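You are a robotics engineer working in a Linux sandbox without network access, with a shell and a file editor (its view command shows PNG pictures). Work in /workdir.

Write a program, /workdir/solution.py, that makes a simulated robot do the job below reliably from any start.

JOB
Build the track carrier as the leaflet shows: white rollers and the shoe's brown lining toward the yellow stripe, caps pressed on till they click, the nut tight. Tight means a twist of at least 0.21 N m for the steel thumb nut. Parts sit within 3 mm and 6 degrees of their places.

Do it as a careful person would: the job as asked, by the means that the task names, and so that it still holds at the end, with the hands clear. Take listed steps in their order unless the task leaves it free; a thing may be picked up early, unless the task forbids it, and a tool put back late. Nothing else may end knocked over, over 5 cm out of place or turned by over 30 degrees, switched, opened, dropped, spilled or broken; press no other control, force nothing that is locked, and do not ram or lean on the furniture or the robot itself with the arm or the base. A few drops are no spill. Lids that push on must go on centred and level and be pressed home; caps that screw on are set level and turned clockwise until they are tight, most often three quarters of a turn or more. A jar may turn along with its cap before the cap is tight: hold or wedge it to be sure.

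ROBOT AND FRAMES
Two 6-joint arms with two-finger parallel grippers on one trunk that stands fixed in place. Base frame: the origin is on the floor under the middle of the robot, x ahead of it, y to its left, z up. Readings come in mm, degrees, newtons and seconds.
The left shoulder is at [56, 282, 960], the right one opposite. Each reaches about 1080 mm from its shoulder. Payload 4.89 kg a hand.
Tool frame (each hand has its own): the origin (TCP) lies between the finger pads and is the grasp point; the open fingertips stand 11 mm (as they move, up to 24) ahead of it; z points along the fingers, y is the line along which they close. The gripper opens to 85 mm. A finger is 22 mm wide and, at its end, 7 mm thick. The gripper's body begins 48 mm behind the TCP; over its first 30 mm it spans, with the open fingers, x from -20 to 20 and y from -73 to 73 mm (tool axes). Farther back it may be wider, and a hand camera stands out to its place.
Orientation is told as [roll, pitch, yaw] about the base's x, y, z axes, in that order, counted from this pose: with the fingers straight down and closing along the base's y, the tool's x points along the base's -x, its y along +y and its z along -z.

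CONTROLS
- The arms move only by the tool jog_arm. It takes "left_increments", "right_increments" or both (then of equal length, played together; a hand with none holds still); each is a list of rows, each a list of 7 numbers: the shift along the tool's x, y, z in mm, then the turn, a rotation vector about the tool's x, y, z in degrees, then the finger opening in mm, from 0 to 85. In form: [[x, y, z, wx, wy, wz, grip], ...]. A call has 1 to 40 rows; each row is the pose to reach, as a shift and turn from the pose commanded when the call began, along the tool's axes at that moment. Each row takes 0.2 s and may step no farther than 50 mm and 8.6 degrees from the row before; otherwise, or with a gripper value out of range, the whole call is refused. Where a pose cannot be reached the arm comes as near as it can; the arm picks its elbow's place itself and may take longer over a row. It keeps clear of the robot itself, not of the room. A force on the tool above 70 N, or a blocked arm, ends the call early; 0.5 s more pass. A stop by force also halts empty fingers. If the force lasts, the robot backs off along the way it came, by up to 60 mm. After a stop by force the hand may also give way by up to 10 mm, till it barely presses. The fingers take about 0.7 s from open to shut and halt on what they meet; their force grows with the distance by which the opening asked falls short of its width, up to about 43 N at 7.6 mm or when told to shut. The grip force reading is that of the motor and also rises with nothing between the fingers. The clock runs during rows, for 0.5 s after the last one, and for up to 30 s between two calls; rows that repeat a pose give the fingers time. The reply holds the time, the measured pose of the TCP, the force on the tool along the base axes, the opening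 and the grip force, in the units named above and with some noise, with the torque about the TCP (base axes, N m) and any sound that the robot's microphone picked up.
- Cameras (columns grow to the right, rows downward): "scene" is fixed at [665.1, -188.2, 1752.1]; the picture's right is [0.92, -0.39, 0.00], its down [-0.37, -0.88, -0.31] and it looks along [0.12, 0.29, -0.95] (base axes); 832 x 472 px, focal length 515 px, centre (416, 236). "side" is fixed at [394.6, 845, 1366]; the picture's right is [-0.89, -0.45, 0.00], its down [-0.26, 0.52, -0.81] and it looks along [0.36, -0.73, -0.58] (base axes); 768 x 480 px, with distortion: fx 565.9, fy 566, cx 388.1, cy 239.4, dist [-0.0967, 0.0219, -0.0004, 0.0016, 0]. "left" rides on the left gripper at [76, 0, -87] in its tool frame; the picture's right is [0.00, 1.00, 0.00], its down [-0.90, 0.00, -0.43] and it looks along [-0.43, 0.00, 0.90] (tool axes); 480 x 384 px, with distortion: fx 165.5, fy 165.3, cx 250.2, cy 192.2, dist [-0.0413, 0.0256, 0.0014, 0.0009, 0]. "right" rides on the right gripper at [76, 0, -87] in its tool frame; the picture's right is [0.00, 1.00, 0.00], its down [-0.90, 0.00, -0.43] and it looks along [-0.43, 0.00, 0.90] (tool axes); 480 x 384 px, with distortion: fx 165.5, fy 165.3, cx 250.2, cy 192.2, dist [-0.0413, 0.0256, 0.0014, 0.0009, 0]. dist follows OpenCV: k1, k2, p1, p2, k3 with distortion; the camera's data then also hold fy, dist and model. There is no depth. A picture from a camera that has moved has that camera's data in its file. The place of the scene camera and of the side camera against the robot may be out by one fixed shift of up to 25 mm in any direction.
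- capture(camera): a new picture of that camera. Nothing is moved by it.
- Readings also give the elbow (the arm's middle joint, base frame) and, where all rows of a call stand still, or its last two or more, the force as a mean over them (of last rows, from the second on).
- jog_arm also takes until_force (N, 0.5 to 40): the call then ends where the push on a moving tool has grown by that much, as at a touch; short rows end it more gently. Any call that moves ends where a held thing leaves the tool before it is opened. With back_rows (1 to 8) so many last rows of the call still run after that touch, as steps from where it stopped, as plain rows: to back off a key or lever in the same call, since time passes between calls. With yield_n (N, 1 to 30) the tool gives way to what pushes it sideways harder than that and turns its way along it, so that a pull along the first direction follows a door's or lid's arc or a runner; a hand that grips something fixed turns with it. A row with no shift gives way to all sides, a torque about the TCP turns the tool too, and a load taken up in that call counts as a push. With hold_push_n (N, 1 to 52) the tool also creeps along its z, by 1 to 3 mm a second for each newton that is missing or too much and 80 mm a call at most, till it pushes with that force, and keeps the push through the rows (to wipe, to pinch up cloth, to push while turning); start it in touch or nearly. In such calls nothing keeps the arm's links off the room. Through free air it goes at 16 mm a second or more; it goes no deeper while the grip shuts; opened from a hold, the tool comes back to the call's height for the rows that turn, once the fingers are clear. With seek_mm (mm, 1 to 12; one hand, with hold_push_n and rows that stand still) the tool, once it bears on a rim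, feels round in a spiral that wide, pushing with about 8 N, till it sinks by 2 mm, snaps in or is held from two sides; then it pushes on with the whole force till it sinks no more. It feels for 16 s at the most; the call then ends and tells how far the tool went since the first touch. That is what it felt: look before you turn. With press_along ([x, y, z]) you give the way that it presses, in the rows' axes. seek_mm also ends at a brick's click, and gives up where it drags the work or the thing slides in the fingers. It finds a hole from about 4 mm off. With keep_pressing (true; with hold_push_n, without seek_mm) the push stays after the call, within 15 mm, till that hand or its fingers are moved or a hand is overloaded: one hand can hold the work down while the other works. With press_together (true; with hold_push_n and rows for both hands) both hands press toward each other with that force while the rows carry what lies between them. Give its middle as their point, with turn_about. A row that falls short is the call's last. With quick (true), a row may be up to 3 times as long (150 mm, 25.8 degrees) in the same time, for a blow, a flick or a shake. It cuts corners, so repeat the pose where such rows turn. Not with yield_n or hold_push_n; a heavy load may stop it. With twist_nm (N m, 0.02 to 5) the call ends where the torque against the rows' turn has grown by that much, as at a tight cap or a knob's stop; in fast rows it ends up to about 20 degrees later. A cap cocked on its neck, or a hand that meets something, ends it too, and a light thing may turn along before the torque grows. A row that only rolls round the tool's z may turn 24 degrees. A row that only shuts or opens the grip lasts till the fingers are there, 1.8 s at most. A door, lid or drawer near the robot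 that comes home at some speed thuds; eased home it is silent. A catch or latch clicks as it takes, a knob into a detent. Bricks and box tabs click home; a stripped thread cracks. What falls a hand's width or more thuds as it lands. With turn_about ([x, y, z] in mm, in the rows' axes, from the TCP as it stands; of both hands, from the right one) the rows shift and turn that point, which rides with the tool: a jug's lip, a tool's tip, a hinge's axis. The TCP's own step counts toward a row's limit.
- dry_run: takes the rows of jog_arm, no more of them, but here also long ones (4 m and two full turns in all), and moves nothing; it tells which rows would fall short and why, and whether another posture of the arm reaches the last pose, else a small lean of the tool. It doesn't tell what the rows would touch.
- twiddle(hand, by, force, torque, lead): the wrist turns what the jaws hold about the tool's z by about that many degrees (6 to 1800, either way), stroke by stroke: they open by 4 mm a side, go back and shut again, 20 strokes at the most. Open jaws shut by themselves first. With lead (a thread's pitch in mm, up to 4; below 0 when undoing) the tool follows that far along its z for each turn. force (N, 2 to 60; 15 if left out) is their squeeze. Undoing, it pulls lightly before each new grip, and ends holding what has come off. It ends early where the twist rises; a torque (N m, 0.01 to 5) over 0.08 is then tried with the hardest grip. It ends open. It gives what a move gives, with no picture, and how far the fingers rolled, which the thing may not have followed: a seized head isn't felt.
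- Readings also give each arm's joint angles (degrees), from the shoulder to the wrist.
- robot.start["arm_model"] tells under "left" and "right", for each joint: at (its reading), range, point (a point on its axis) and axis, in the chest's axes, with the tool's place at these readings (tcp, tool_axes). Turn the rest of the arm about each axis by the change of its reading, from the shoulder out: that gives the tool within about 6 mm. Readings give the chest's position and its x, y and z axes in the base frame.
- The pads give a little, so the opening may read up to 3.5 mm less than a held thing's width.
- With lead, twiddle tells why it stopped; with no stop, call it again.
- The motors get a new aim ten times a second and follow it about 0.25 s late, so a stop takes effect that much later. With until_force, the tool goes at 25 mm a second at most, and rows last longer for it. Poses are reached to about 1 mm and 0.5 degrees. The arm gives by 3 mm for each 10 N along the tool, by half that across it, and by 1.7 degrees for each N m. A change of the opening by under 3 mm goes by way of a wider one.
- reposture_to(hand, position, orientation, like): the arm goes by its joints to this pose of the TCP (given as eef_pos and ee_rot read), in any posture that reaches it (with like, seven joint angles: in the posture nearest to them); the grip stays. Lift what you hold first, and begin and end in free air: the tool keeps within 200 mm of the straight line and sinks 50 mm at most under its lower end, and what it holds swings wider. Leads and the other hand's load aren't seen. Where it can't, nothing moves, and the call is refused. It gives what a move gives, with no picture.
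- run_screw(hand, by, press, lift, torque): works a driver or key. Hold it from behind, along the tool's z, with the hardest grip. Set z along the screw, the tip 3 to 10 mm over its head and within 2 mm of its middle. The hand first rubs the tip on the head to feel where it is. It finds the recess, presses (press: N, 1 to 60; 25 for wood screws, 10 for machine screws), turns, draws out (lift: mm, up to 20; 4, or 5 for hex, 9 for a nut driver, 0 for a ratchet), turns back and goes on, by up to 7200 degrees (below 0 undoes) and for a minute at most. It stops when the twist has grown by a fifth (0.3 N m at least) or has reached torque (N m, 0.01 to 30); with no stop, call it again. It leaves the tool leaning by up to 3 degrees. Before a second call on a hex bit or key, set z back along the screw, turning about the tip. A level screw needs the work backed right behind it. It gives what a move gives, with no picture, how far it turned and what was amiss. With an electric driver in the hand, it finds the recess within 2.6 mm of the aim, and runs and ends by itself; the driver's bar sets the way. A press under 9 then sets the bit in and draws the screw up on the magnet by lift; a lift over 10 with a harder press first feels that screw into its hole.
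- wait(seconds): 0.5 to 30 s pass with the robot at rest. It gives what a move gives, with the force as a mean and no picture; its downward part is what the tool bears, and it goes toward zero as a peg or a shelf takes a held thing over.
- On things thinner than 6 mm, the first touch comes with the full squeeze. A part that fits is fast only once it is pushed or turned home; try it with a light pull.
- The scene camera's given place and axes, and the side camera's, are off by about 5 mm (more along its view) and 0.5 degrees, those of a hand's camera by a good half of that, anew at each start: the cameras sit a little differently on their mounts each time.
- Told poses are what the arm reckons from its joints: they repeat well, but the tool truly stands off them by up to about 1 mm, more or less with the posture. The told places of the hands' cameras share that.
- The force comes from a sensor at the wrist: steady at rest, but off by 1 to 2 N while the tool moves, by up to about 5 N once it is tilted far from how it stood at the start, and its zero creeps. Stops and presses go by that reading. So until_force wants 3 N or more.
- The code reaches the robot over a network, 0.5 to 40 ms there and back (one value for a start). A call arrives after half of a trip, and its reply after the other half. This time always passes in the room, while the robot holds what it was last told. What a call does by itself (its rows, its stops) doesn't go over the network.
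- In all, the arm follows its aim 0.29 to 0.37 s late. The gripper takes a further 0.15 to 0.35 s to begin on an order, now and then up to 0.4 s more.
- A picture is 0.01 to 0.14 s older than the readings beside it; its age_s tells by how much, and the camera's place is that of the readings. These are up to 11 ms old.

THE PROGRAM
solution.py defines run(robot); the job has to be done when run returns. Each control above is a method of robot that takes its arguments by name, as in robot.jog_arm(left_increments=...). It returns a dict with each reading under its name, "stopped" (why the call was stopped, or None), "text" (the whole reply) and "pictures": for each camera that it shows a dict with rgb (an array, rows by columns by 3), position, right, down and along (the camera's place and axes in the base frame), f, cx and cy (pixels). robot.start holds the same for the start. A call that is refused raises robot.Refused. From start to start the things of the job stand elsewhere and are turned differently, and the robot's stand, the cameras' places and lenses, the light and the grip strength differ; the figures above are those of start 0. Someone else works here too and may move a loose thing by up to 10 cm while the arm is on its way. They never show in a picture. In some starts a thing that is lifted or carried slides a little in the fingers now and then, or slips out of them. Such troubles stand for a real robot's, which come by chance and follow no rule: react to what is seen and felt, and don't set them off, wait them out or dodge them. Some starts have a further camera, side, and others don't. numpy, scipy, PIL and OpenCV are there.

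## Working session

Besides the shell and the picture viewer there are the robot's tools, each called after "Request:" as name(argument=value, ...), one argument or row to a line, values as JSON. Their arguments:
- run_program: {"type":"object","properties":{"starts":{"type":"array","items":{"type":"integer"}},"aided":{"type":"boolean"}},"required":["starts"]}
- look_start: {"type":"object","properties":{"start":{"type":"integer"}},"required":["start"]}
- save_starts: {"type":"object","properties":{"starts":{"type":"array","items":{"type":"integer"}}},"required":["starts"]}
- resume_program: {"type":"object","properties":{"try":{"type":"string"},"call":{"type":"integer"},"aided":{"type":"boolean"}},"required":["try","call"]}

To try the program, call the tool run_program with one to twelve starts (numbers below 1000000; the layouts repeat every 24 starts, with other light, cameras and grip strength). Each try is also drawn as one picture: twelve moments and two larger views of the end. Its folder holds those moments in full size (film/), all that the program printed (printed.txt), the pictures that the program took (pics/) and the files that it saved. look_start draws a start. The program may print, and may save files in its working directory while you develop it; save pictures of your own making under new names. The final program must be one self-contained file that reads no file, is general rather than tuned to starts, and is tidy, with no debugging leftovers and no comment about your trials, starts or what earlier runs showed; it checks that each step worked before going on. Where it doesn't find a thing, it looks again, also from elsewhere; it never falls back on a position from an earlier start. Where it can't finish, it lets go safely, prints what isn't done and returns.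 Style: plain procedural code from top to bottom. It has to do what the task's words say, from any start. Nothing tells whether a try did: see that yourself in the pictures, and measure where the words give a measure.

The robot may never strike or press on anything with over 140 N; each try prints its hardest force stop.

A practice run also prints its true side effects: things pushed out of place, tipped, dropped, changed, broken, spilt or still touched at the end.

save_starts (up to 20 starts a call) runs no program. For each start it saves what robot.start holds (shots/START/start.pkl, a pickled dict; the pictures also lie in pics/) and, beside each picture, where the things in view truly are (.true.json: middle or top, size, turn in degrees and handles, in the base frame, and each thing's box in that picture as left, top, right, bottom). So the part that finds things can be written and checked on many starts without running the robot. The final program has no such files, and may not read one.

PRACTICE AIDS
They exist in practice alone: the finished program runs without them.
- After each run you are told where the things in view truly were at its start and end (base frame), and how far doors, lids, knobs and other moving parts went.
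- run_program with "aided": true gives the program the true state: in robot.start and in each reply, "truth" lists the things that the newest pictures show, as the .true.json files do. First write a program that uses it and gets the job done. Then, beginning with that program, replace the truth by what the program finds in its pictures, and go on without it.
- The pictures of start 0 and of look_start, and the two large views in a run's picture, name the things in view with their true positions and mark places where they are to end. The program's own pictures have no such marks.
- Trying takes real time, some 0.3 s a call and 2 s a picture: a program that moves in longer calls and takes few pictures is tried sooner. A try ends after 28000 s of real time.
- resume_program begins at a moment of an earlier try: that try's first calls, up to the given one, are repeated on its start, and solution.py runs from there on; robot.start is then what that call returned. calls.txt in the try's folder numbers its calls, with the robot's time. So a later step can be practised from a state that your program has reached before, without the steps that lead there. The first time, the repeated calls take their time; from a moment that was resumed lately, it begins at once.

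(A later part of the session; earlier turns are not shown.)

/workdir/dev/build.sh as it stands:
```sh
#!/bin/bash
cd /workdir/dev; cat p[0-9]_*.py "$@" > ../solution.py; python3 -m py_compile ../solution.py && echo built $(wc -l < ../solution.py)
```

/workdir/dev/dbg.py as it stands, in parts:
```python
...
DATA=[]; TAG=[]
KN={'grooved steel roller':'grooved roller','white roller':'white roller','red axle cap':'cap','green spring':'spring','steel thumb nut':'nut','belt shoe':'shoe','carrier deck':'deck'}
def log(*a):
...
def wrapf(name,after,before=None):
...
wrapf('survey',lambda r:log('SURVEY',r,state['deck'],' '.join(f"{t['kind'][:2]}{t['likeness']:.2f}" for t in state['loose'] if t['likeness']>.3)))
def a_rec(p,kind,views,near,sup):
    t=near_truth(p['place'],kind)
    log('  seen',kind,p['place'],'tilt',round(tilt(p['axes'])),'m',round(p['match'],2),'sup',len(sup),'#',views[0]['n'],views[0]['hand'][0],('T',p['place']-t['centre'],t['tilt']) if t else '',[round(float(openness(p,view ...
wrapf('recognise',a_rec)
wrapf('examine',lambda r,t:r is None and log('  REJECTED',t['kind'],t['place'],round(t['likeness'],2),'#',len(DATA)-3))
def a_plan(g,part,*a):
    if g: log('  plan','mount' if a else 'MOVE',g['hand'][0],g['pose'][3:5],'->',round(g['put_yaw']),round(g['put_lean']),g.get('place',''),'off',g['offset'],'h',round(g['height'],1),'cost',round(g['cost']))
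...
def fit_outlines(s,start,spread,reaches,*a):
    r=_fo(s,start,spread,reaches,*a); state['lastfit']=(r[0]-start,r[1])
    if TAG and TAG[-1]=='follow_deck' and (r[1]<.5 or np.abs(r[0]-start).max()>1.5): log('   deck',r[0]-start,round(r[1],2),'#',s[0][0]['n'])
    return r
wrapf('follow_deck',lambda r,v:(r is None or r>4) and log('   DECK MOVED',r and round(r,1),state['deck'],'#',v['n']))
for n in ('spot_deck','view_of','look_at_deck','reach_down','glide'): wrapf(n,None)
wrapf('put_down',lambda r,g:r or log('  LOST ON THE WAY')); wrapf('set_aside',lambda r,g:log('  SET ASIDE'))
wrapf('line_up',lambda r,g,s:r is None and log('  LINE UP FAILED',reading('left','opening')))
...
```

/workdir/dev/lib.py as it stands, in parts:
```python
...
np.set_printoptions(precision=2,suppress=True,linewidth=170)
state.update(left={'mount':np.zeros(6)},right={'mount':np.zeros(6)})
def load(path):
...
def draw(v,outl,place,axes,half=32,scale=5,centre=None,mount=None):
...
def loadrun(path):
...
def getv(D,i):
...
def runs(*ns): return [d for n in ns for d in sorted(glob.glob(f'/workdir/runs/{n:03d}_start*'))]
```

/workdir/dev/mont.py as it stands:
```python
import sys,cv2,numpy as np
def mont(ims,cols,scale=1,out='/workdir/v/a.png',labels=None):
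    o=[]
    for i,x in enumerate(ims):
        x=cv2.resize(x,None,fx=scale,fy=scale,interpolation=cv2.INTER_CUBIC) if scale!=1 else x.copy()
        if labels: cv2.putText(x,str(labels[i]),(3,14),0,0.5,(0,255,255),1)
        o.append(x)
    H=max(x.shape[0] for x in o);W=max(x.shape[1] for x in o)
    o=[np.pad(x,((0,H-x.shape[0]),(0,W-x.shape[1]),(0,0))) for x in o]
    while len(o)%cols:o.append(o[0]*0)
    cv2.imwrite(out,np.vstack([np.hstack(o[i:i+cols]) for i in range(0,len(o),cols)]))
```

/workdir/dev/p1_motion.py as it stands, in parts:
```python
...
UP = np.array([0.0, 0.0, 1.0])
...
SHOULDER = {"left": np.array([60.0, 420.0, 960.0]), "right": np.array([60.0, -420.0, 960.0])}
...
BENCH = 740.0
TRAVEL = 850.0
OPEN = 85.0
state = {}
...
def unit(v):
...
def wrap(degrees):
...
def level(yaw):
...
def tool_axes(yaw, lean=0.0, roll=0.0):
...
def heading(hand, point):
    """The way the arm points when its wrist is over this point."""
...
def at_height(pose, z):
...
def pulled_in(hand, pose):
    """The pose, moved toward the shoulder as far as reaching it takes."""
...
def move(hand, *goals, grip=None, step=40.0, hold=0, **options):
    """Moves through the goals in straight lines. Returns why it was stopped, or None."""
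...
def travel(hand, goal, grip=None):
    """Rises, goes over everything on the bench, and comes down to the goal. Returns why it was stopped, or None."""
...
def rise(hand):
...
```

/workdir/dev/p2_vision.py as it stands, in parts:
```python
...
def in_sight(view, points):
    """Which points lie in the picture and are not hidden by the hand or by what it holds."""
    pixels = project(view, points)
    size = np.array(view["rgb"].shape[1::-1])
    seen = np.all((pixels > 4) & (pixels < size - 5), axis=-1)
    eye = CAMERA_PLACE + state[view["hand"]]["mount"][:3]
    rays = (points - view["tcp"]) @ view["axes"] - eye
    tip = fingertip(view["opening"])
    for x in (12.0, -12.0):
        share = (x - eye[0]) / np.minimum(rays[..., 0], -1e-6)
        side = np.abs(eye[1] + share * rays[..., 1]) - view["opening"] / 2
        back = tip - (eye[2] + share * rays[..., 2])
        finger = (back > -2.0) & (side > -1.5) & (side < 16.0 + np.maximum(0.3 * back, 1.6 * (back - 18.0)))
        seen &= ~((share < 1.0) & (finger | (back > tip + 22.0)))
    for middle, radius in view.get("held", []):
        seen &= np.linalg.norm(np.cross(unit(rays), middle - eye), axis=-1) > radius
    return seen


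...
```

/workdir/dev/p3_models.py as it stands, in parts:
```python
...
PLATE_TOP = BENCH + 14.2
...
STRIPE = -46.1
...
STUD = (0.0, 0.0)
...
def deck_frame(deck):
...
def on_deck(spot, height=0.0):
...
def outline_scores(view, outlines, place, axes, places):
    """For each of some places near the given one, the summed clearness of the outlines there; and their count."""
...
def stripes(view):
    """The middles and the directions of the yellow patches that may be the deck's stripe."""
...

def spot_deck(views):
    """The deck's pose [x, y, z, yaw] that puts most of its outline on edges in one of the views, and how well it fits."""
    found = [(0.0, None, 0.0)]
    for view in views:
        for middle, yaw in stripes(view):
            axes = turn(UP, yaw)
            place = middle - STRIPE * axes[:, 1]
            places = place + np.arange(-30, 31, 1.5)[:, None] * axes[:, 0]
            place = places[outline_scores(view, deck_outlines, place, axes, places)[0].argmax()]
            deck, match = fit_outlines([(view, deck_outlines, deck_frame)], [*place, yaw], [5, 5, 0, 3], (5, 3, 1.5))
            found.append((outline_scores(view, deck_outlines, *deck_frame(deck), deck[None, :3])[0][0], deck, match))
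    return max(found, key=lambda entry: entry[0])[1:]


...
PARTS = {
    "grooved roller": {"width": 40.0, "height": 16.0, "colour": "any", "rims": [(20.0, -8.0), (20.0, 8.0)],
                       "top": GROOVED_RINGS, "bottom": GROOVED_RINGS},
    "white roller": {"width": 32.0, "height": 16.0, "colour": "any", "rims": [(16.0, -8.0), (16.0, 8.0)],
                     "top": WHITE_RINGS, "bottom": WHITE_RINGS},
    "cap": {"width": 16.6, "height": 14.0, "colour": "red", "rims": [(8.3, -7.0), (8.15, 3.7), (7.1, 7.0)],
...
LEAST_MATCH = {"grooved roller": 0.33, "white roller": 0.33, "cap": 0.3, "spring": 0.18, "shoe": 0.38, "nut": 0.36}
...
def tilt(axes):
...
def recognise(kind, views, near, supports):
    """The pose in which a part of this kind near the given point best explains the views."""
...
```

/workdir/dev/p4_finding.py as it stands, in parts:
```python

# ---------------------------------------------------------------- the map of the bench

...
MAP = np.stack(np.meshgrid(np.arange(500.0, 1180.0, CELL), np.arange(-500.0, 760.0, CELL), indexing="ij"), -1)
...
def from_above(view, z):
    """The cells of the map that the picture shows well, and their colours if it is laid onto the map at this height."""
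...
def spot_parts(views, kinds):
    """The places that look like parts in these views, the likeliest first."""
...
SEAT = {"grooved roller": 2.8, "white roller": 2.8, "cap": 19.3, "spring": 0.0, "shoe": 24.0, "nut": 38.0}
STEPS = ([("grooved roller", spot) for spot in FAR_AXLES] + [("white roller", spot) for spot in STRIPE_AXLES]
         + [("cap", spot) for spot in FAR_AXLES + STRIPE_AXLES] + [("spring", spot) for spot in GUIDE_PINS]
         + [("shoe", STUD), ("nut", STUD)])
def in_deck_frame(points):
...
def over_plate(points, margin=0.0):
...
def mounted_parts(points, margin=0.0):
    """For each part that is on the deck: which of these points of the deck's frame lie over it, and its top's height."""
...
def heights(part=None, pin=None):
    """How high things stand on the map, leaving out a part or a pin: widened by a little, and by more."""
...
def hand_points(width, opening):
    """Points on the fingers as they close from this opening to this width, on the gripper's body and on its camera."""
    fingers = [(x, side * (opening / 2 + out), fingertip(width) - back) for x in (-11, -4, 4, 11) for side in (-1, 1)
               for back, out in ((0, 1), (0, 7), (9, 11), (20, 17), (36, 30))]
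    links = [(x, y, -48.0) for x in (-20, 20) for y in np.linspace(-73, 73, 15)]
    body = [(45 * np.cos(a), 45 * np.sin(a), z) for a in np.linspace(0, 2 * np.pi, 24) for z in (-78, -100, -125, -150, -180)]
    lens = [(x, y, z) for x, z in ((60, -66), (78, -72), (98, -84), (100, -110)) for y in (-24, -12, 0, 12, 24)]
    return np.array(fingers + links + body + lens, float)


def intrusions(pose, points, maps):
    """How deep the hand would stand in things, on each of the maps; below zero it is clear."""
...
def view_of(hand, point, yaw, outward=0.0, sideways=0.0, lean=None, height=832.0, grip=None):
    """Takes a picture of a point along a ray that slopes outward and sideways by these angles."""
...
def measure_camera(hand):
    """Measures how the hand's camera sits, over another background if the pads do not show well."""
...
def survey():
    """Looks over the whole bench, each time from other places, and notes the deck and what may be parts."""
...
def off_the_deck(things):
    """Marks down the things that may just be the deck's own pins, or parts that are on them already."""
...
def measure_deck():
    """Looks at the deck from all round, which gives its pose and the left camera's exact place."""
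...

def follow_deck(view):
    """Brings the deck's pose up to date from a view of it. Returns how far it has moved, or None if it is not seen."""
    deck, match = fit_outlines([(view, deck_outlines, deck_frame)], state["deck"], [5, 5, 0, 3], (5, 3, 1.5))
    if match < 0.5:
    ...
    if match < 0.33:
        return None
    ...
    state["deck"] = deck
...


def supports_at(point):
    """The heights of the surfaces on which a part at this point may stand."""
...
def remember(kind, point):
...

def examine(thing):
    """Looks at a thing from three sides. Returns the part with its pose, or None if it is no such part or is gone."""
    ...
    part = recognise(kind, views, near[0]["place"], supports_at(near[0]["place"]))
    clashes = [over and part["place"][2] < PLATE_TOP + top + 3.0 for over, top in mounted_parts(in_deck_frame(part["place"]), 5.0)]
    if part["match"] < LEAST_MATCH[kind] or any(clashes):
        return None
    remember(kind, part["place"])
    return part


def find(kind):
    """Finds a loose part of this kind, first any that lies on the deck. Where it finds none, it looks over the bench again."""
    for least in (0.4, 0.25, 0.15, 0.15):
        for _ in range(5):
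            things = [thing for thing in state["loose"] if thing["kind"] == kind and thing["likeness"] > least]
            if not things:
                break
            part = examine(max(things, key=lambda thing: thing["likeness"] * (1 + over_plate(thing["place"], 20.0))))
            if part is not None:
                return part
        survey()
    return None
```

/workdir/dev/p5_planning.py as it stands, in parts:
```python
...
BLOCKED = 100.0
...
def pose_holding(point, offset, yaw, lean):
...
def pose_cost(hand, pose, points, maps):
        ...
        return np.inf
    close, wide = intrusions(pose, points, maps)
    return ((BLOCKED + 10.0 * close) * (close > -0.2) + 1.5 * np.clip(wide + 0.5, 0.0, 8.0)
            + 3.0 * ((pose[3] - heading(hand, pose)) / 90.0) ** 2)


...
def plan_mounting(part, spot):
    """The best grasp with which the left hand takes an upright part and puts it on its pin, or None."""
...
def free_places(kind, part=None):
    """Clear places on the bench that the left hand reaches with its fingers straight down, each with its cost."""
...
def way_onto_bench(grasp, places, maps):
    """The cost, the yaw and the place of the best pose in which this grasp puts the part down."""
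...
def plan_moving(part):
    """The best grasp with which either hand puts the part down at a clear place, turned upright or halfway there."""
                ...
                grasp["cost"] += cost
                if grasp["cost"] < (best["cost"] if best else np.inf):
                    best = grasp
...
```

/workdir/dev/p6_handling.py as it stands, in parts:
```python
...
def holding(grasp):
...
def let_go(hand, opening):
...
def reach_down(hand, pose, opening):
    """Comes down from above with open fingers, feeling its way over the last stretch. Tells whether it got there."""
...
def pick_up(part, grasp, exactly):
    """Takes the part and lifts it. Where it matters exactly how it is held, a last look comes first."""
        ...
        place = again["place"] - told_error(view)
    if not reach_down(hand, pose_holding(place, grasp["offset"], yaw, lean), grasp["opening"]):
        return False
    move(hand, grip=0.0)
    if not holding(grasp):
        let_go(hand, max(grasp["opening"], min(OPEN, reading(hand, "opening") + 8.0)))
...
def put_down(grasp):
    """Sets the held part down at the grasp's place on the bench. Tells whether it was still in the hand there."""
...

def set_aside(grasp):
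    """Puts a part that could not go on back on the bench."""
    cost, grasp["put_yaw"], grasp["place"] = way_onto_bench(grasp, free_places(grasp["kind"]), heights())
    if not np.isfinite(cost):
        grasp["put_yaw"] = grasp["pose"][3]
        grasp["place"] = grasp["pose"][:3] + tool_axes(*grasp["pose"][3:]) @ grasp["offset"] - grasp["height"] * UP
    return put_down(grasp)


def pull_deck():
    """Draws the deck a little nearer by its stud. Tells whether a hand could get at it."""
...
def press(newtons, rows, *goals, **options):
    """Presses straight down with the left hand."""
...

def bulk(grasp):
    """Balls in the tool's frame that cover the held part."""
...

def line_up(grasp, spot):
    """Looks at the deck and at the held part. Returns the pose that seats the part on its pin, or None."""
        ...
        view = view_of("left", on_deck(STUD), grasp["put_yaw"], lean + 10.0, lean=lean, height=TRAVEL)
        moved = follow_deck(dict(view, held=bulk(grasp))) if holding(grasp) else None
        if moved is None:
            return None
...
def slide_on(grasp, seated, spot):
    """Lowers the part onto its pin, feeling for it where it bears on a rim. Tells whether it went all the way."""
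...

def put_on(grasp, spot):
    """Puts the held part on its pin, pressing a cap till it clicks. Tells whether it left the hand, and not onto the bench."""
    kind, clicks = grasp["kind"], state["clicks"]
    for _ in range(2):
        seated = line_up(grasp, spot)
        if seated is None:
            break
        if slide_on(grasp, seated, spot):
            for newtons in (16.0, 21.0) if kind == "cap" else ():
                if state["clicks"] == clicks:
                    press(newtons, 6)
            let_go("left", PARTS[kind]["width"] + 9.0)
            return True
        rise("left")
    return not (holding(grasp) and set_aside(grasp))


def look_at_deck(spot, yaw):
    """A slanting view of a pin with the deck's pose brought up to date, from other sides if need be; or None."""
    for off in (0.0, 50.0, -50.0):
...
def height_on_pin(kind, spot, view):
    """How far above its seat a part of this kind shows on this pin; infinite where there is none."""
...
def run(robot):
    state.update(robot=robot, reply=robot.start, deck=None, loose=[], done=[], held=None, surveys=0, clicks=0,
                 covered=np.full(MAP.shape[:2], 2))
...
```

```bash
cd /workdir/dev; cat > q.py <<'E'
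from lib import *
r='/workdir/runs/018_start103'
D=loadrun(r); state.update(covered=np.full(MAP.shape[:2],2),loose=[],done=STEPS[:6],deck=D[81][1]['deck'])
V=[]
for i in range(84):
    v=getv(D,i); seen,c=from_above(v,BENCH); state["covered"][seen] = np.where(c["bench"][seen], 0, state["covered"][seen] + 1); V.append(v)
print([i for i in range(84) if 'survey' in D[i][0]])
for vs in (V[53:65],V[81:84]):
    t=time.time(); L=off_the_deck(spot_parts(vs,list(PARTS))); print(round(time.time()-t,2),[(x['kind'][:3],tuple(x['place'][:2].astype(int).tolist()),round(x['likeness'],2)) for x in L if x['likeness']>.3])
E
python q.py;  awk '$1>=196 && $1<=336' ../runs/018_start103/log.txt | grep "seen\|SURVEY\|PICK" | cut -c1-170
```

```text
[4, 5, 6, 7, 8, 9, 10, 11, 12, 13, 14, 15, 53, 54, 55, 56, 57, 58, 59, 60, 61, 62, 63, 64]
0.95 [('cap', (627, -42), 0.99), ('cap', (750, 182), 0.99), ('spr', (700, 25), 0.95), ('cap', (765, 95), 0.94), ('spr', (710, -155), 0.94), ('cap', (740, 80), 0.9), ('sho', (665, 235), 0.88), ('nut', (1075, 602), 0.83), ('spr', (1070, 620), 0.82), ('nut', (970, -105), 0.48), ('nut', (825, 730), 0.35), ('nut', (867, 730), 0.33), ('sho', (962, 490), 0.31)]
0.29 [('cap', (932, 250), 0.33), ('spr', (707, -165), 1.0), ('spr', (697, 25), 0.98), ('cap', (765, 95), 0.93), ('sho', (667, 230), 0.61), ('nut', (667, 215), 0.58), ('nut', (660, 252), 0.45)]
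  199   seen cap [703.3 122.  747. ] tilt 0 m 0.53 sup 1 # 45 l ('T', array([ 0.3, -1. ,  0. ]), 0) 
  253 SURVEY True [902.1 163.7 754.2  60.3] ca0.99 ca0.99 sp0.95 ca0.94 sp0.94 ca0.90 sh0.88 sp0.82 nu0.80 nu0.50 nu0.36 nu0.33 sh0.31
  263   seen cap [626.6 -42.7 747. ] tilt 0 m 0.64 sup 1 # 65 l ('T', array([-0.4, -0.7,  0. ]), 0) 
  274   PICK FAILED [(0.0, '', 0), (28.1, '', 0), (28.1, -0.1, 0)] [ 0.3 -0. ] 0.84 # 68
  282   seen cap [ 637.9 -102.4  747. ] tilt 0 m 0.65 sup 1 # 69 l ('T', array([-0.1, -0.4,  0. ]), 0) 
  313   seen cap [751.7 181.7 747. ] tilt 0 m 0.57 sup 1 # 75 l ('T', array([-0.3, -1.3,  0. ]), 0) 
```

```bash
cd /workdir/dev; cat > ed.py <<'E'
def sub(f,a,b):
    s=open(f).read(); assert s.count(a)==1,(f,a,s.count(a)); open(f,'w').write(s.replace(a,b))
def cut(f,a,b,new):
    s=open(f).read(); i=s.index(a); j=s.index(b,i+1) if b else len(s); open(f,'w').write(s[:i]+new+s[j:])
E
python - <<'E'
from ed import *
sub('p4_finding.py','((0, 1), (0, 7), (9, 11), (20, 17), (36, 30))]','((0, 1), (0, 7), (9, 11), (11, 2), (20, 5), (20, 17), (36, 14), (36, 30))]')
sub('p2_vision.py','''    for middle, radius in view.get("held", []):
        seen &= np.linalg.norm(np.cross(unit(rays), middle - eye), axis=-1) > radius
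''','''    for middle, radius in view.get("hidden", []):
        seen &= np.linalg.norm(np.cross(unit(rays), (middle - view["tcp"]) @ view["axes"] - eye), axis=-1) > radius
''')
sub('p2_vision.py','are not hidden by the hand or by what it holds.','are not hidden by the hand, or by the balls that the view lists.')
cut('p3_models.py','def spot_deck','# ------','''def fit_deck(view, deck, slide):
    """Fits the deck's pose [x, y, z, yaw], starting from the best place within a slide along its length."""
    place, axes = deck_frame(deck)
    places = place + np.arange(-slide, slide + 1.0, 1.5)[:, None] * axes[:, 0]
    place = places[outline_scores(view, deck_outlines, place, axes, places)[0].argmax()]
    return fit_outlines([(view, deck_outlines, deck_frame)], [*place, deck[3]], [5, 5, 0, 3], (5, 3, 1.5))


def spot_deck(views):
    """The deck's pose that puts most of its outline on edges in one of the views, and how well it fits."""
    found = [(0.0, None, 0.0)]
    for view in views:
        for middle, yaw in stripes(view):
            deck, match = fit_deck(view, [*(middle - STRIPE * level(yaw + 90.0)), yaw], 30.0)
            found.append((outline_scores(view, deck_outlines, *deck_frame(deck), deck[None, :3])[0][0], deck, match))
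    return max(found, key=lambda entry: entry[0])[1:]


''')
cut('p4_finding.py','def follow_deck','def supports_at','''def bulk(kind, middle, yaw):
    """Balls that cover an upright part."""
    radius = np.hypot(PARTS[kind]["width"], PARTS[kind]["height"]) / 2
    return [(middle + x * level(yaw), radius) for x in (np.linspace(-40.0, 40.0, 7) if kind == "shoe" else [0.0])]


def follow_deck(view, hidden=()):
    """Brings the deck's pose up to date from a view of it. Returns how far it has moved, or None if it is not seen."""
    shoe = bulk("shoe", on_deck(STUD, SEAT["shoe"] + 7.0), state["deck"][3]) * (("shoe", STUD) in state["done"])
    view = dict(view, hidden=[*hidden, *shoe])
    deck, match = fit_deck(view, state["deck"], 0.0)
    for other, other_match in (fit_deck(view, deck, 45.0), spot_deck([view])):
        if other_match > match + 0.05:
            deck, match = other, other_match
    if match < 0.33:
        return None
    moved = np.linalg.norm((deck - state["deck"])[:2]) + 1.5 * abs(wrap(deck[3] - state["deck"][3]))
    state["deck"] = deck
    return moved


''')
f='p6_handling.py'
cut(f,'def bulk','def line_up','')
sub(f,'''        moved = follow_deck(dict(view, held=bulk(grasp))) if holding(grasp) else None
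''','''        held = bulk(kind, view["tcp"] + view["axes"] @ grasp["offset"], view["pose"][3])
        moved = follow_deck(view, held) if holding(grasp) else None
''')
cut(f,'def put_on','def look_at_deck','''def put_on(grasp, spot):
    """Puts the held part on its pin, pressing a cap till it clicks. Tells whether it left the hand over the pin."""
    kind, clicks = grasp["kind"], state["clicks"]
    for _ in range(2):
        seated = line_up(grasp, spot)
        if seated is None:
            break
        if slide_on(grasp, seated, spot) or not holding(grasp):
            for newtons in (16.0, 21.0) if kind == "cap" else ():
                if state["clicks"] == clicks and holding(grasp):
                    press(newtons, 6)
            let_go("left", PARTS[kind]["width"] + 9.0)
            return True
        rise("left")
    set_aside(grasp)
    return False


''')
cut(f,'def set_aside','def pull_deck','''def set_aside(grasp):
    """Puts a part that could not go on back on the bench, at a clear place or else where it came from."""
    cost, grasp["put_yaw"], grasp["place"] = way_onto_bench(grasp, free_places(grasp["kind"]), heights())
    if not np.isfinite(cost):
        grasp["put_yaw"] = grasp["pose"][3]
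        grasp["place"] = grasp["pose"][:3] + tool_axes(*grasp["pose"][3:]) @ grasp["offset"] - grasp["height"] * UP
    put_down(grasp)


''')
sub(f,'''    if not reach_down(hand, pose_holding(place, grasp["offset"], yaw, lean), grasp["opening"]):
        return False
''','''    if not reach_down(hand, pose_holding(place, grasp["offset"], yaw, lean), grasp["opening"]):
        state["hindered"].append(grasp["pose"])
        return False
''')
sub(f,'held=None, surveys=0','held=None, hindered=[], surveys=0')
sub('p5_planning.py','''    close, wide = intrusions(pose, points, maps)
    return ((BLOCKED + 10.0 * close) * (close > -0.2) + 1.5 * np.clip(wide + 0.5, 0.0, 8.0)
''','''    close, wide = intrusions(pose, points, maps)
    hindered = sum(np.abs(pose - other).max() < 20.0 for other in state["hindered"])
    return ((BLOCKED + 10.0 * close) * (close > -0.2) + 1.5 * np.clip(wide + 0.5, 0.0, 8.0) + 35.0 * hindered
''')
sub('dbg.py',"wrapf('follow_deck',lambda r,v:","wrapf('follow_deck',lambda r,v,*a:")
sub('dbg.py',"    if TAG and TAG[-1]=='follow_deck' and (r[1]<.5 or np.abs(r[0]-start).max()>1.5): log('   deck',r[0]-start,round(r[1],2),'#',s[0][0]['n'])\n","")
sub('dbg.py',"lambda r,g:log('  SET ASIDE')","lambda r,g:None")
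sub('lib.py',"state.update(left=","state.update(hindered=[],left=")
E
cat > t10.py <<'E'
from lib import *
import re
rng=np.random.default_rng(0); R=[]; t0=time.time()
for d in runs(18)[::2]+runs(15)[2:4]:
    D=loadrun(d); L=open(d+'/log.txt').read()
    steps=[float(x) for x in re.findall(r'^ *(\d+) STEP \w',L,re.M)]
    for i,(t,w,tr) in enumerate(D):
        if not('line_up' in t or 'look_at_deck' in t) or (rng.random()<.6 and w['clock']<steps[-2]): continue
        T=[x for x in tr if 'deck' in x['name']]
        if not T: continue
        n=sum(s<w['clock']-1 for s in steps)-1; state['done']=STEPS[:n]; v=getv(D,i); k=STEPS[min(n,11)][0]
        held=bulk(k,v['tcp']+v['axes']@[0,0,19.],v['pose'][3]) if 'line_up' in t else ()
        true=np.array([*T[0]['centre'][:2],PLATE_TOP,T[0]['yaw']]); row=[]
        for j in range(2):
            a=rng.uniform(0,360) if rng.random()<.6 else true[3]
            state['deck']=true+j*np.array([*(rng.uniform(8,100)*level(a)),rng.normal()*3])
            m=follow_deck(v,held); e=np.linalg.norm((state['deck']-true)[:2])+abs(wrap(state['deck'][3]-true[3]))
            row.append(2 if m is None else int(e>3))
            if row[-1]==1 or (row[-1] and not j): print(d[-8:],i,k,bool(held),j,m,state['deck']-true)
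        R.append(row)
R=np.array(R); print(len(R),[np.bincount(R[:,j],minlength=3) for j in (0,1)],(time.time()-t0)/len(R)/2)
E
python t10.py
```

```text
start103 50 cap False 1 3.123198539184701 [26.54 49.55  0.    0.18]
start105 84 spring False 1 14.646823635030417 [  1.46 -12.08   0.     0.29]
start105 99 nut False 1 22.398930820109236 [38.17  6.94  0.   -0.01]
126 [array([126,   0,   0]), array([119,   3,   4])] 0.11401401909570845
```

```bash
cd /workdir/dev; grep -n "STEP nut" ../runs/018_start110/log.txt; awk '$2>405 && $2<420' ../runs/018_start110/calls.txt; cat > x6.py <<'E'

def true_part(kind):
    t=[t for t in state['truth'] if KN.get(t['name'])==kind]
    return t[0] if t else None
def build():
    state['done']=STEPS[:11]
    for hand in SHOULDER: measure_camera(hand)
    survey(); measure_deck()
    part=find('nut'); rng=np.random.default_rng(1)
    for spot in [(10,36),(-20,-38),(25,0),(-65,5),(-30,20),(45,-25),(-5,-15),(60,30),(95,0),(0,45)]:
        for _ in range(5):
            g=plan_mounting(part,STUD)
            if g is not None and pick_up(part,g,exactly=False): break
            g=plan_moving(part); log('plan cost',g and g['cost'])
            if g is None: return
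            if pick_up(part,g,exactly=False): put_down(g); part=find('nut')
            else: return
        travel('left',at_height(pose_holding(on_deck(spot),g['offset'],g['put_yaw'],0.),TRAVEL)); move('left',grip=45.,hold=5)
        middle=on_deck(STUD); TAG.append('search')
        views=[view_of('left',middle,heading('left',middle)+yaw,out,height=860.,grip=OPEN) for yaw,out in ((-90,15),(0,15),(90,15))]
        TAG.pop(); follow_deck(views[1])
        ts=[t for v in views for t in DATA[v['n']][2] if 'nut' in t['name']]
        log('DROPPED',spot,views[0]['n'],ts[:1],in_deck_frame(np.array(ts[0]['centre'])) if ts else '')
        if not ts: return
        p=np.array(ts[0]['centre']); yaw=heading('left',p); TAG.append('close')
        views=[view_of('left',p,yaw,o,s) for o,s in ((0,40),(33,0),(0,-40))]; TAG.pop()
        part=recognise('nut',views,p+[4,-3,0],supports_at(p))
E
./build.sh dbg.py x6.py
```

```text
83:  412 STEP nut (0.0, 0.0)
271 406.8 s jog_arm
272 408.5 s jog_arm
273 409.6 s jog_arm
274 411.8 s jog_arm
275 411.8 s capture
276 412.8 s jog_arm
277 416.1 s jog_arm
278 419.3 s jog_arm
279 419.3 s capture
built 1566
```

Request:
resume_program(
  try="018_start110",
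  call=275,
  aided=true,
)

```text
start 110: the program ran to its end; ended at 658 s after 148 calls; force stops 0; side effects: none; picture: runs/019_start110/film.png
truly, at the start (base frame, mm): carrier deck middle [772.0, 158.0, 773.0], turned -98.0 degrees; grooved steel roller middle [911.0, 427.0, 748.0], turned 87.0 degrees; grooved steel roller middle [630.0, 275.0, 748.0], turned -112.0 degrees; white roller middle [912.0, 331.0, 748.0], turned -134.0 degrees; white roller middle [735.0, 319.0, 748.0], turned 36.0 degrees; green spring middle [647.0, -147.0, 752.0], turned 42.0 degrees; green spring middle [660.0, -30.0, 752.0], turned 130.0 degrees; belt shoe middle [922.0, 144.0, 747.0], turned 101.0 degrees; red axle cap middle [606.0, -3.0, 747.0], turned 52.0 degrees; red axle cap middle [650.0, 155.0, 747.0], turned 134.0 degrees; red axle cap middle [900.0, 11.0, 747.0], turned -11.0 degrees; red axle cap middle [750.0, -202.0, 747.0], turned -113.0 degrees; steel thumb nut middle [828.0, -201.0, 747.0], turned 158.0 degrees; kit board middle [775.0, -60.0, 744.0], turned -90.0 degrees; kit board middle [775.0, 440.0, 744.0], turned -90.0 degrees
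truly, at the end (base frame, mm): carrier deck middle [772.0, 158.0, 773.0], turned -98.0 degrees; grooved steel roller middle [818.0, 232.0, 765.0], turned 98.0 degrees; grooved steel roller middle [795.0, 74.0, 765.0], turned -114.0 degrees; white roller middle [728.0, 83.0, 765.0], turned -130.0 degrees; white roller middle [750.0, 242.0, 765.0], turned 57.0 degrees; green spring middle [768.0, 122.0, 766.0], turned 16.0 degrees; green spring middle [778.0, 193.0, 766.0], turned 102.0 degrees; belt shoe middle [771.0, 158.0, 785.0], turned -98.0 degrees; red axle cap middle [795.0, 74.0, 781.0], turned 62.0 degrees; red axle cap middle [728.0, 83.0, 781.0], turned 116.0 degrees; red axle cap middle [817.0, 232.0, 781.0], turned 27.0 degrees; red axle cap middle [750.0, 242.0, 781.0], turned -46.0 degrees; steel thumb nut middle [780.0, 228.0, 761.0], turned 131.0 degrees; kit board middle [775.0, 440.0, 744.0], turned -90.0 degrees; blue sensor carton middle [695.0, -690.0, 749.0], turned -6.0 degrees; yellow bracket carton middle [800.0, -690.0, 749.0], turned 7.0 degrees
Not done: nut at (0.0, 0.0)
done 11
```

```bash
cd /workdir/runs/019_start110; cut -c1-250 log.txt | sed "s/'name': 'steel thumb nut', //; s/'size': .28.0, 28.0, 14.0.,//"
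```

```text
  418 fingers left 0.79 [ 1.7  0.2 -3. ]
  426 fingers right 0.86 [-0.2 -6.6 -2.8]
  455 SURVEY True [774.3 157.5 754.2 -97.9] nu1.00
  474 deckcal 0.65 [ 1.3  0.  -2.9  0.3  0.2  0.3] [773.3 158.2 754.2 -98.1]
  487   seen nut [ 827.6 -199.6  747. ] tilt 0 m 0.54 sup 1 # 21 r ('T', array([-0.4,  1.4,  0. ]), 0) 
  487   plan MOVE r [0.4 0. ] -> 11 0 [ 635. -105.  740.] off [ 0.   0.  19.9] h 7.0 cost 4
  487 plan cost 3.6032161949158734
  519   seen nut [ 636.1 -103.6  747. ] tilt 0 m 0.72 sup 1 # 24 l ('T', array([1.1, 0.4, 0. ]), 0) 
  519   plan mount l [-50.4   0. ] -> -16 0  off [ 0.   0.  19.9] h 7.0 cost 0
  542 DROPPED (10, 36) 27 [{'centre': [807.0, 145.0, 761.0],  'yaw': -143.0, 'tilt': 0, 'foot_top_z': [754.0, 768.0]}] [ 8.5 35.2]
  550   seen nut [808.1 145.2 761.2] tilt 0 m 0.55 sup 2 # 30 l ('T', array([1.1, 0.2, 0.2]), 0) 
  550   plan mount l [-4.5  0. ] -> -16 0  off [ 0.   0.  19.9] h 7.0 cost 0
  573 DROPPED (-20, -38) 33 [{'centre': [738.0, 184.0, 761.0],  'yaw': -140.0, 'tilt': 0, 'foot_top_z': [754.0, 768.0]}] [-20.3 -38.8]
  581   seen nut [738.7 185.1 761.2] tilt 0 m 0.6 sup 3 # 36 l ('T', array([0.7, 1.1, 0.2]), 0) 
  581   plan mount l [-14.3   0. ] -> -16 0  off [ 0.   0.  19.9] h 7.0 cost 12
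  602 DROPPED (25, 0) 39 [{'centre': [769.0, 134.0, 799.0],  'yaw': -148.0, 'tilt': 0, 'foot_top_z': [792.0, 806.0]}] [24.6 -0.8]
  610   seen nut [770.2 134.8 799.2] tilt 0 m 0.68 sup 2 # 42 l ('T', array([1.2, 0.8, 0.2]), 0) 
  610   plan mount l [-77.8   0. ] -> -16 0  off [ 0.   0.  19.9] h 7.0 cost 2
  634 DROPPED (-65, 5) 45 [{'centre': [780.0, 228.0, 761.0],  'yaw': 131.0, 'tilt': 180, 'foot_top_z': [754.0, 768.0]}] [-69.8  -3.2]
  642   seen nut [780.5 229.1 761.2] tilt 180 m 0.3 sup 1 # 48 l ('T', array([0.5, 1.1, 0.2]), 180) 
  642   plan MOVE l [109.5 -56. ] -> -10 32 [657.5 240.  740. ] off [-6.   0.  21.5] h 14.2 cost 345
  642 plan cost 344.64489411892913
  651   PICK FAILED [(38.7, 0.2, 0), (38.7, 21.7, 1), (38.7, -0.1, 0)] [ 1.2 -0.5] 0.27 # 50
  658 END done 11 pics 51 real 257 cpu 14
```

```bash
cd /workdir/dev; cat > q.py <<'E'
from lib import *
D=loadrun('/workdir/runs/019_start110'); state.update(covered=np.full(MAP.shape[:2],2),loose=[],done=STEPS[:11],deck=D[27][1]['deck'])
for i in range(len(D)):
    v=getv(D,i); seen,c=from_above(v,BENCH); state["covered"][seen] = np.where(c["bench"][seen], 0, state["covered"][seen] + 1)
ims=[]
for n in (16,27,33,39,45):
    V=[getv(D,i) for i in ((n,n+2,n+4) if n==16 else range(n,n+3))]; t=time.time()
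    pts=[on_deck(s) for s in itertools.product(range(-96,97,24),range(-48,49,24))]
    P=[]
    for p in pts:
        q=recognise('nut',V,p,supports_at(p))
        if not any(over and q["place"][2] < PLATE_TOP + top + 3.0 for over, top in mounted_parts(in_deck_frame(q["place"]), 5.0)): P.append(q)
    P.sort(key=lambda q:-q['match']); print(n,round(time.time()-t),[(in_deck_frame(q['place']).round().tolist(),round(q['place'][2]),round(tilt(q['axes'])),round(q['match'],2)) for q in P[:5]])
    print('   ',[(in_deck_frame(x['place']).round().tolist(),round(x['likeness'],2)) for x in spot_parts(V,['nut'])[:3]])
    if n>16: ims.append(draw(V[1],lambda e:[],on_deck(STUD),np.eye(3),half=(105,70),scale=3))
mont(ims,2)
E
python q.py
```

```text
16 22 [([41.0, -38.0], 754, 90, 0.3), ([-32.0, 59.0], 806, 90, 0.29), ([-37.0, -39.0], 754, 90, 0.28), ([-37.0, -39.0], 754, 90, 0.28), ([-103.0, -13.0], 749, 48, 0.28)]
    [([-73.0, -29.0], 0.54), ([98.0, 46.0], 0.41), ([-91.0, 42.0], 0.37)]
27 22 [([8.0, 37.0], 761, 0, 0.57), ([8.0, 37.0], 761, 0, 0.57), ([10.0, 38.0], 759, 18, 0.49), ([40.0, -45.0], 754, 90, 0.32), ([-27.0, -29.0], 768, 90, 0.31)]
    [([-69.0, -23.0], 0.54), ([10.0, -27.0], 0.45), ([76.0, -189.0], 0.39)]
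33 22 [([-21.0, -38.0], 761, 0, 0.6), ([-21.0, -38.0], 761, 0, 0.6), ([40.0, -45.0], 754, 90, 0.31), ([6.0, -47.0], 768, 90, 0.28), ([37.0, -9.0], 806, 90, 0.26)]
    [([12.0, -27.0], 0.56), ([-26.0, -40.0], 0.53), ([-69.0, -23.0], 0.52)]
39 22 [([24.0, 0.0], 799, 0, 0.63), ([-41.0, -45.0], 754, 90, 0.32), ([-40.0, -45.0], 754, 90, 0.32), ([40.0, -45.0], 754, 90, 0.31), ([10.0, -7.0], 806, 90, 0.28)]
    [([-70.0, -21.0], 0.51), ([78.0, -189.0], 0.48), ([-18.0, -29.0], 0.41)]
45 23 [([-69.0, -3.0], 761, 15, 0.53), ([-41.0, -45.0], 754, 90, 0.31), ([-41.0, -45.0], 754, 90, 0.31), ([40.0, -45.0], 754, 90, 0.3), ([-92.0, -13.0], 754, 90, 0.29)]
    [([2.0, -28.0], 0.46), ([73.0, -190.0], 0.45), ([-69.0, -23.0], 0.42)]
```

View /workdir/v/a.png

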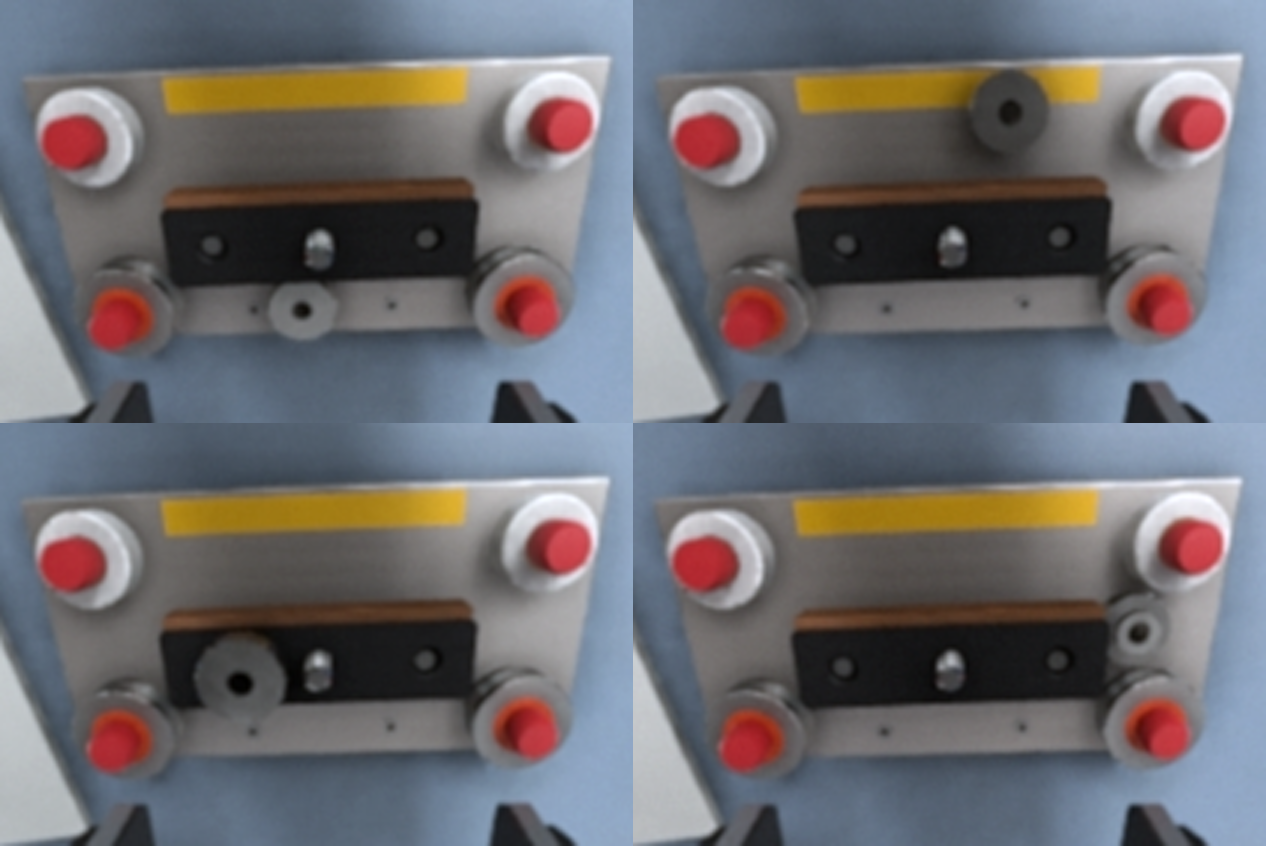

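```bash
cd /workdir/dev; python - <<'E'
from ed import *
f='p4_finding.py'
sub(f,'''    clashes = [over and part["place"][2] < PLATE_TOP + top + 3.0 for over, top in mounted_parts(in_deck_frame(part["place"]), 5.0)]
    if part["match"] < LEAST_MATCH[kind] or any(clashes):
        return None
    remember(kind, part["place"])
    return part
''','''    return part if part["match"] > LEAST_MATCH[kind] and lies_free(part) else None


def search_deck(kind):
    """Tries a part's outline all over the deck, where it may not stand out by its colour. Returns the part, or None."""
    middle = on_deck(STUD)
    views = [view_of("left", middle, heading("left", middle) + yaw, 15.0, height=860.0, grip=OPEN) for yaw in (-90, 0, 90)]
    points = [on_deck(spot) for spot in itertools.product(range(-96, 97, 24), range(-48, 49, 24))]
    parts = [recognise(kind, views, point, supports_at(point)) for point in points]
    return max((part for part in parts if part["match"] > 0.42 and lies_free(part)), key=lambda part: part["match"], default=None)
''')
sub(f,'''def examine(thing):''','''def lies_free(part):
    """Whether the part lies clear of those that are on the deck already, and so is not one of them."""
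    mounted = mounted_parts(in_deck_frame(part["place"]), 5.0)
    return not any(over and part["place"][2] < PLATE_TOP + top + 3.0 for over, top in mounted)


def examine(thing):''')
cut(f,'def find(kind)',None,'''def find(kind):
    """Finds a loose part of this kind, first any that lies on the deck. Where it finds none, it looks over the bench again."""
    for least in (0.4, 0.25, 0.15, 0.15):
        things = [thing for thing in state["loose"] if thing["kind"] == kind and thing["likeness"] > least]
        things.sort(key=lambda thing: -thing["likeness"] * (1 + over_plate(thing["place"], 20.0)))
        part = next(filter(None, map(examine, things[:5])), None)
        if part is None and kind == "nut":
            part = search_deck(kind)
        if part is not None:
            remember(kind, part["place"])
            return part
        survey()
    return None
''')
sub('p5_planning.py','if grasp["cost"] < (best["cost"] if best else np.inf):','if grasp["cost"] < (best["cost"] if best else 3.0 * BLOCKED):')
sub('dbg.py',"def a_rec(p,kind,views,near,sup):\n","def a_rec(p,kind,views,near,sup):\n    if 'search_deck' in TAG: return\n")
sub('dbg.py',"wrapf('recognise',a_rec)\n","wrapf('recognise',a_rec)\nwrapf('search_deck',lambda p,k:log('  SEARCHED',p and (p['place'],round(tilt(p['axes'])),round(p['match'],2)),[(t['centre'],t['tilt']) for t in state['truth'] if 'nut' in t['name']],'#',len(DATA)-3))\n")
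E
cat > x7.py <<'E'

# practice harness: drops parts over the deck on purpose, and skips running the nut down
_line_up=line_up; DROPPED=set(); RNG=[]
def line_up(grasp,spot):
    if not RNG: RNG.append(np.random.default_rng(int(abs(state['deck'][0])*1000)))
    rng=RNG[0]; key=(grasp['kind'],spot)
    if key not in DROPPED:
        DROPPED.add(key)
        if grasp['kind']=='nut' or rng.random()<.3:
            at=(round(rng.uniform(-110,110)),round(rng.uniform(-60,60)))
            travel('left',pulled_in('left',at_height(pose_holding(on_deck(at),grasp['offset'],grasp['put_yaw'],grasp['put_lean']),TRAVEL)))
            move('left',grip=PARTS[grasp['kind']]['width']+12.,hold=4); move('left',grip=0.); log('  FORCED DROP',at)
            return None
    return _line_up(grasp,spot)
def make_fast(grasp,spot,clicks,_f=make_fast):
    return height_on_pin('nut',spot,look_at_deck(spot,grasp['put_yaw']))<10 if grasp['kind']=='nut' else _f(grasp,spot,clicks)
E
./build.sh dbg.py x7.py
```

```text
built 1569
```

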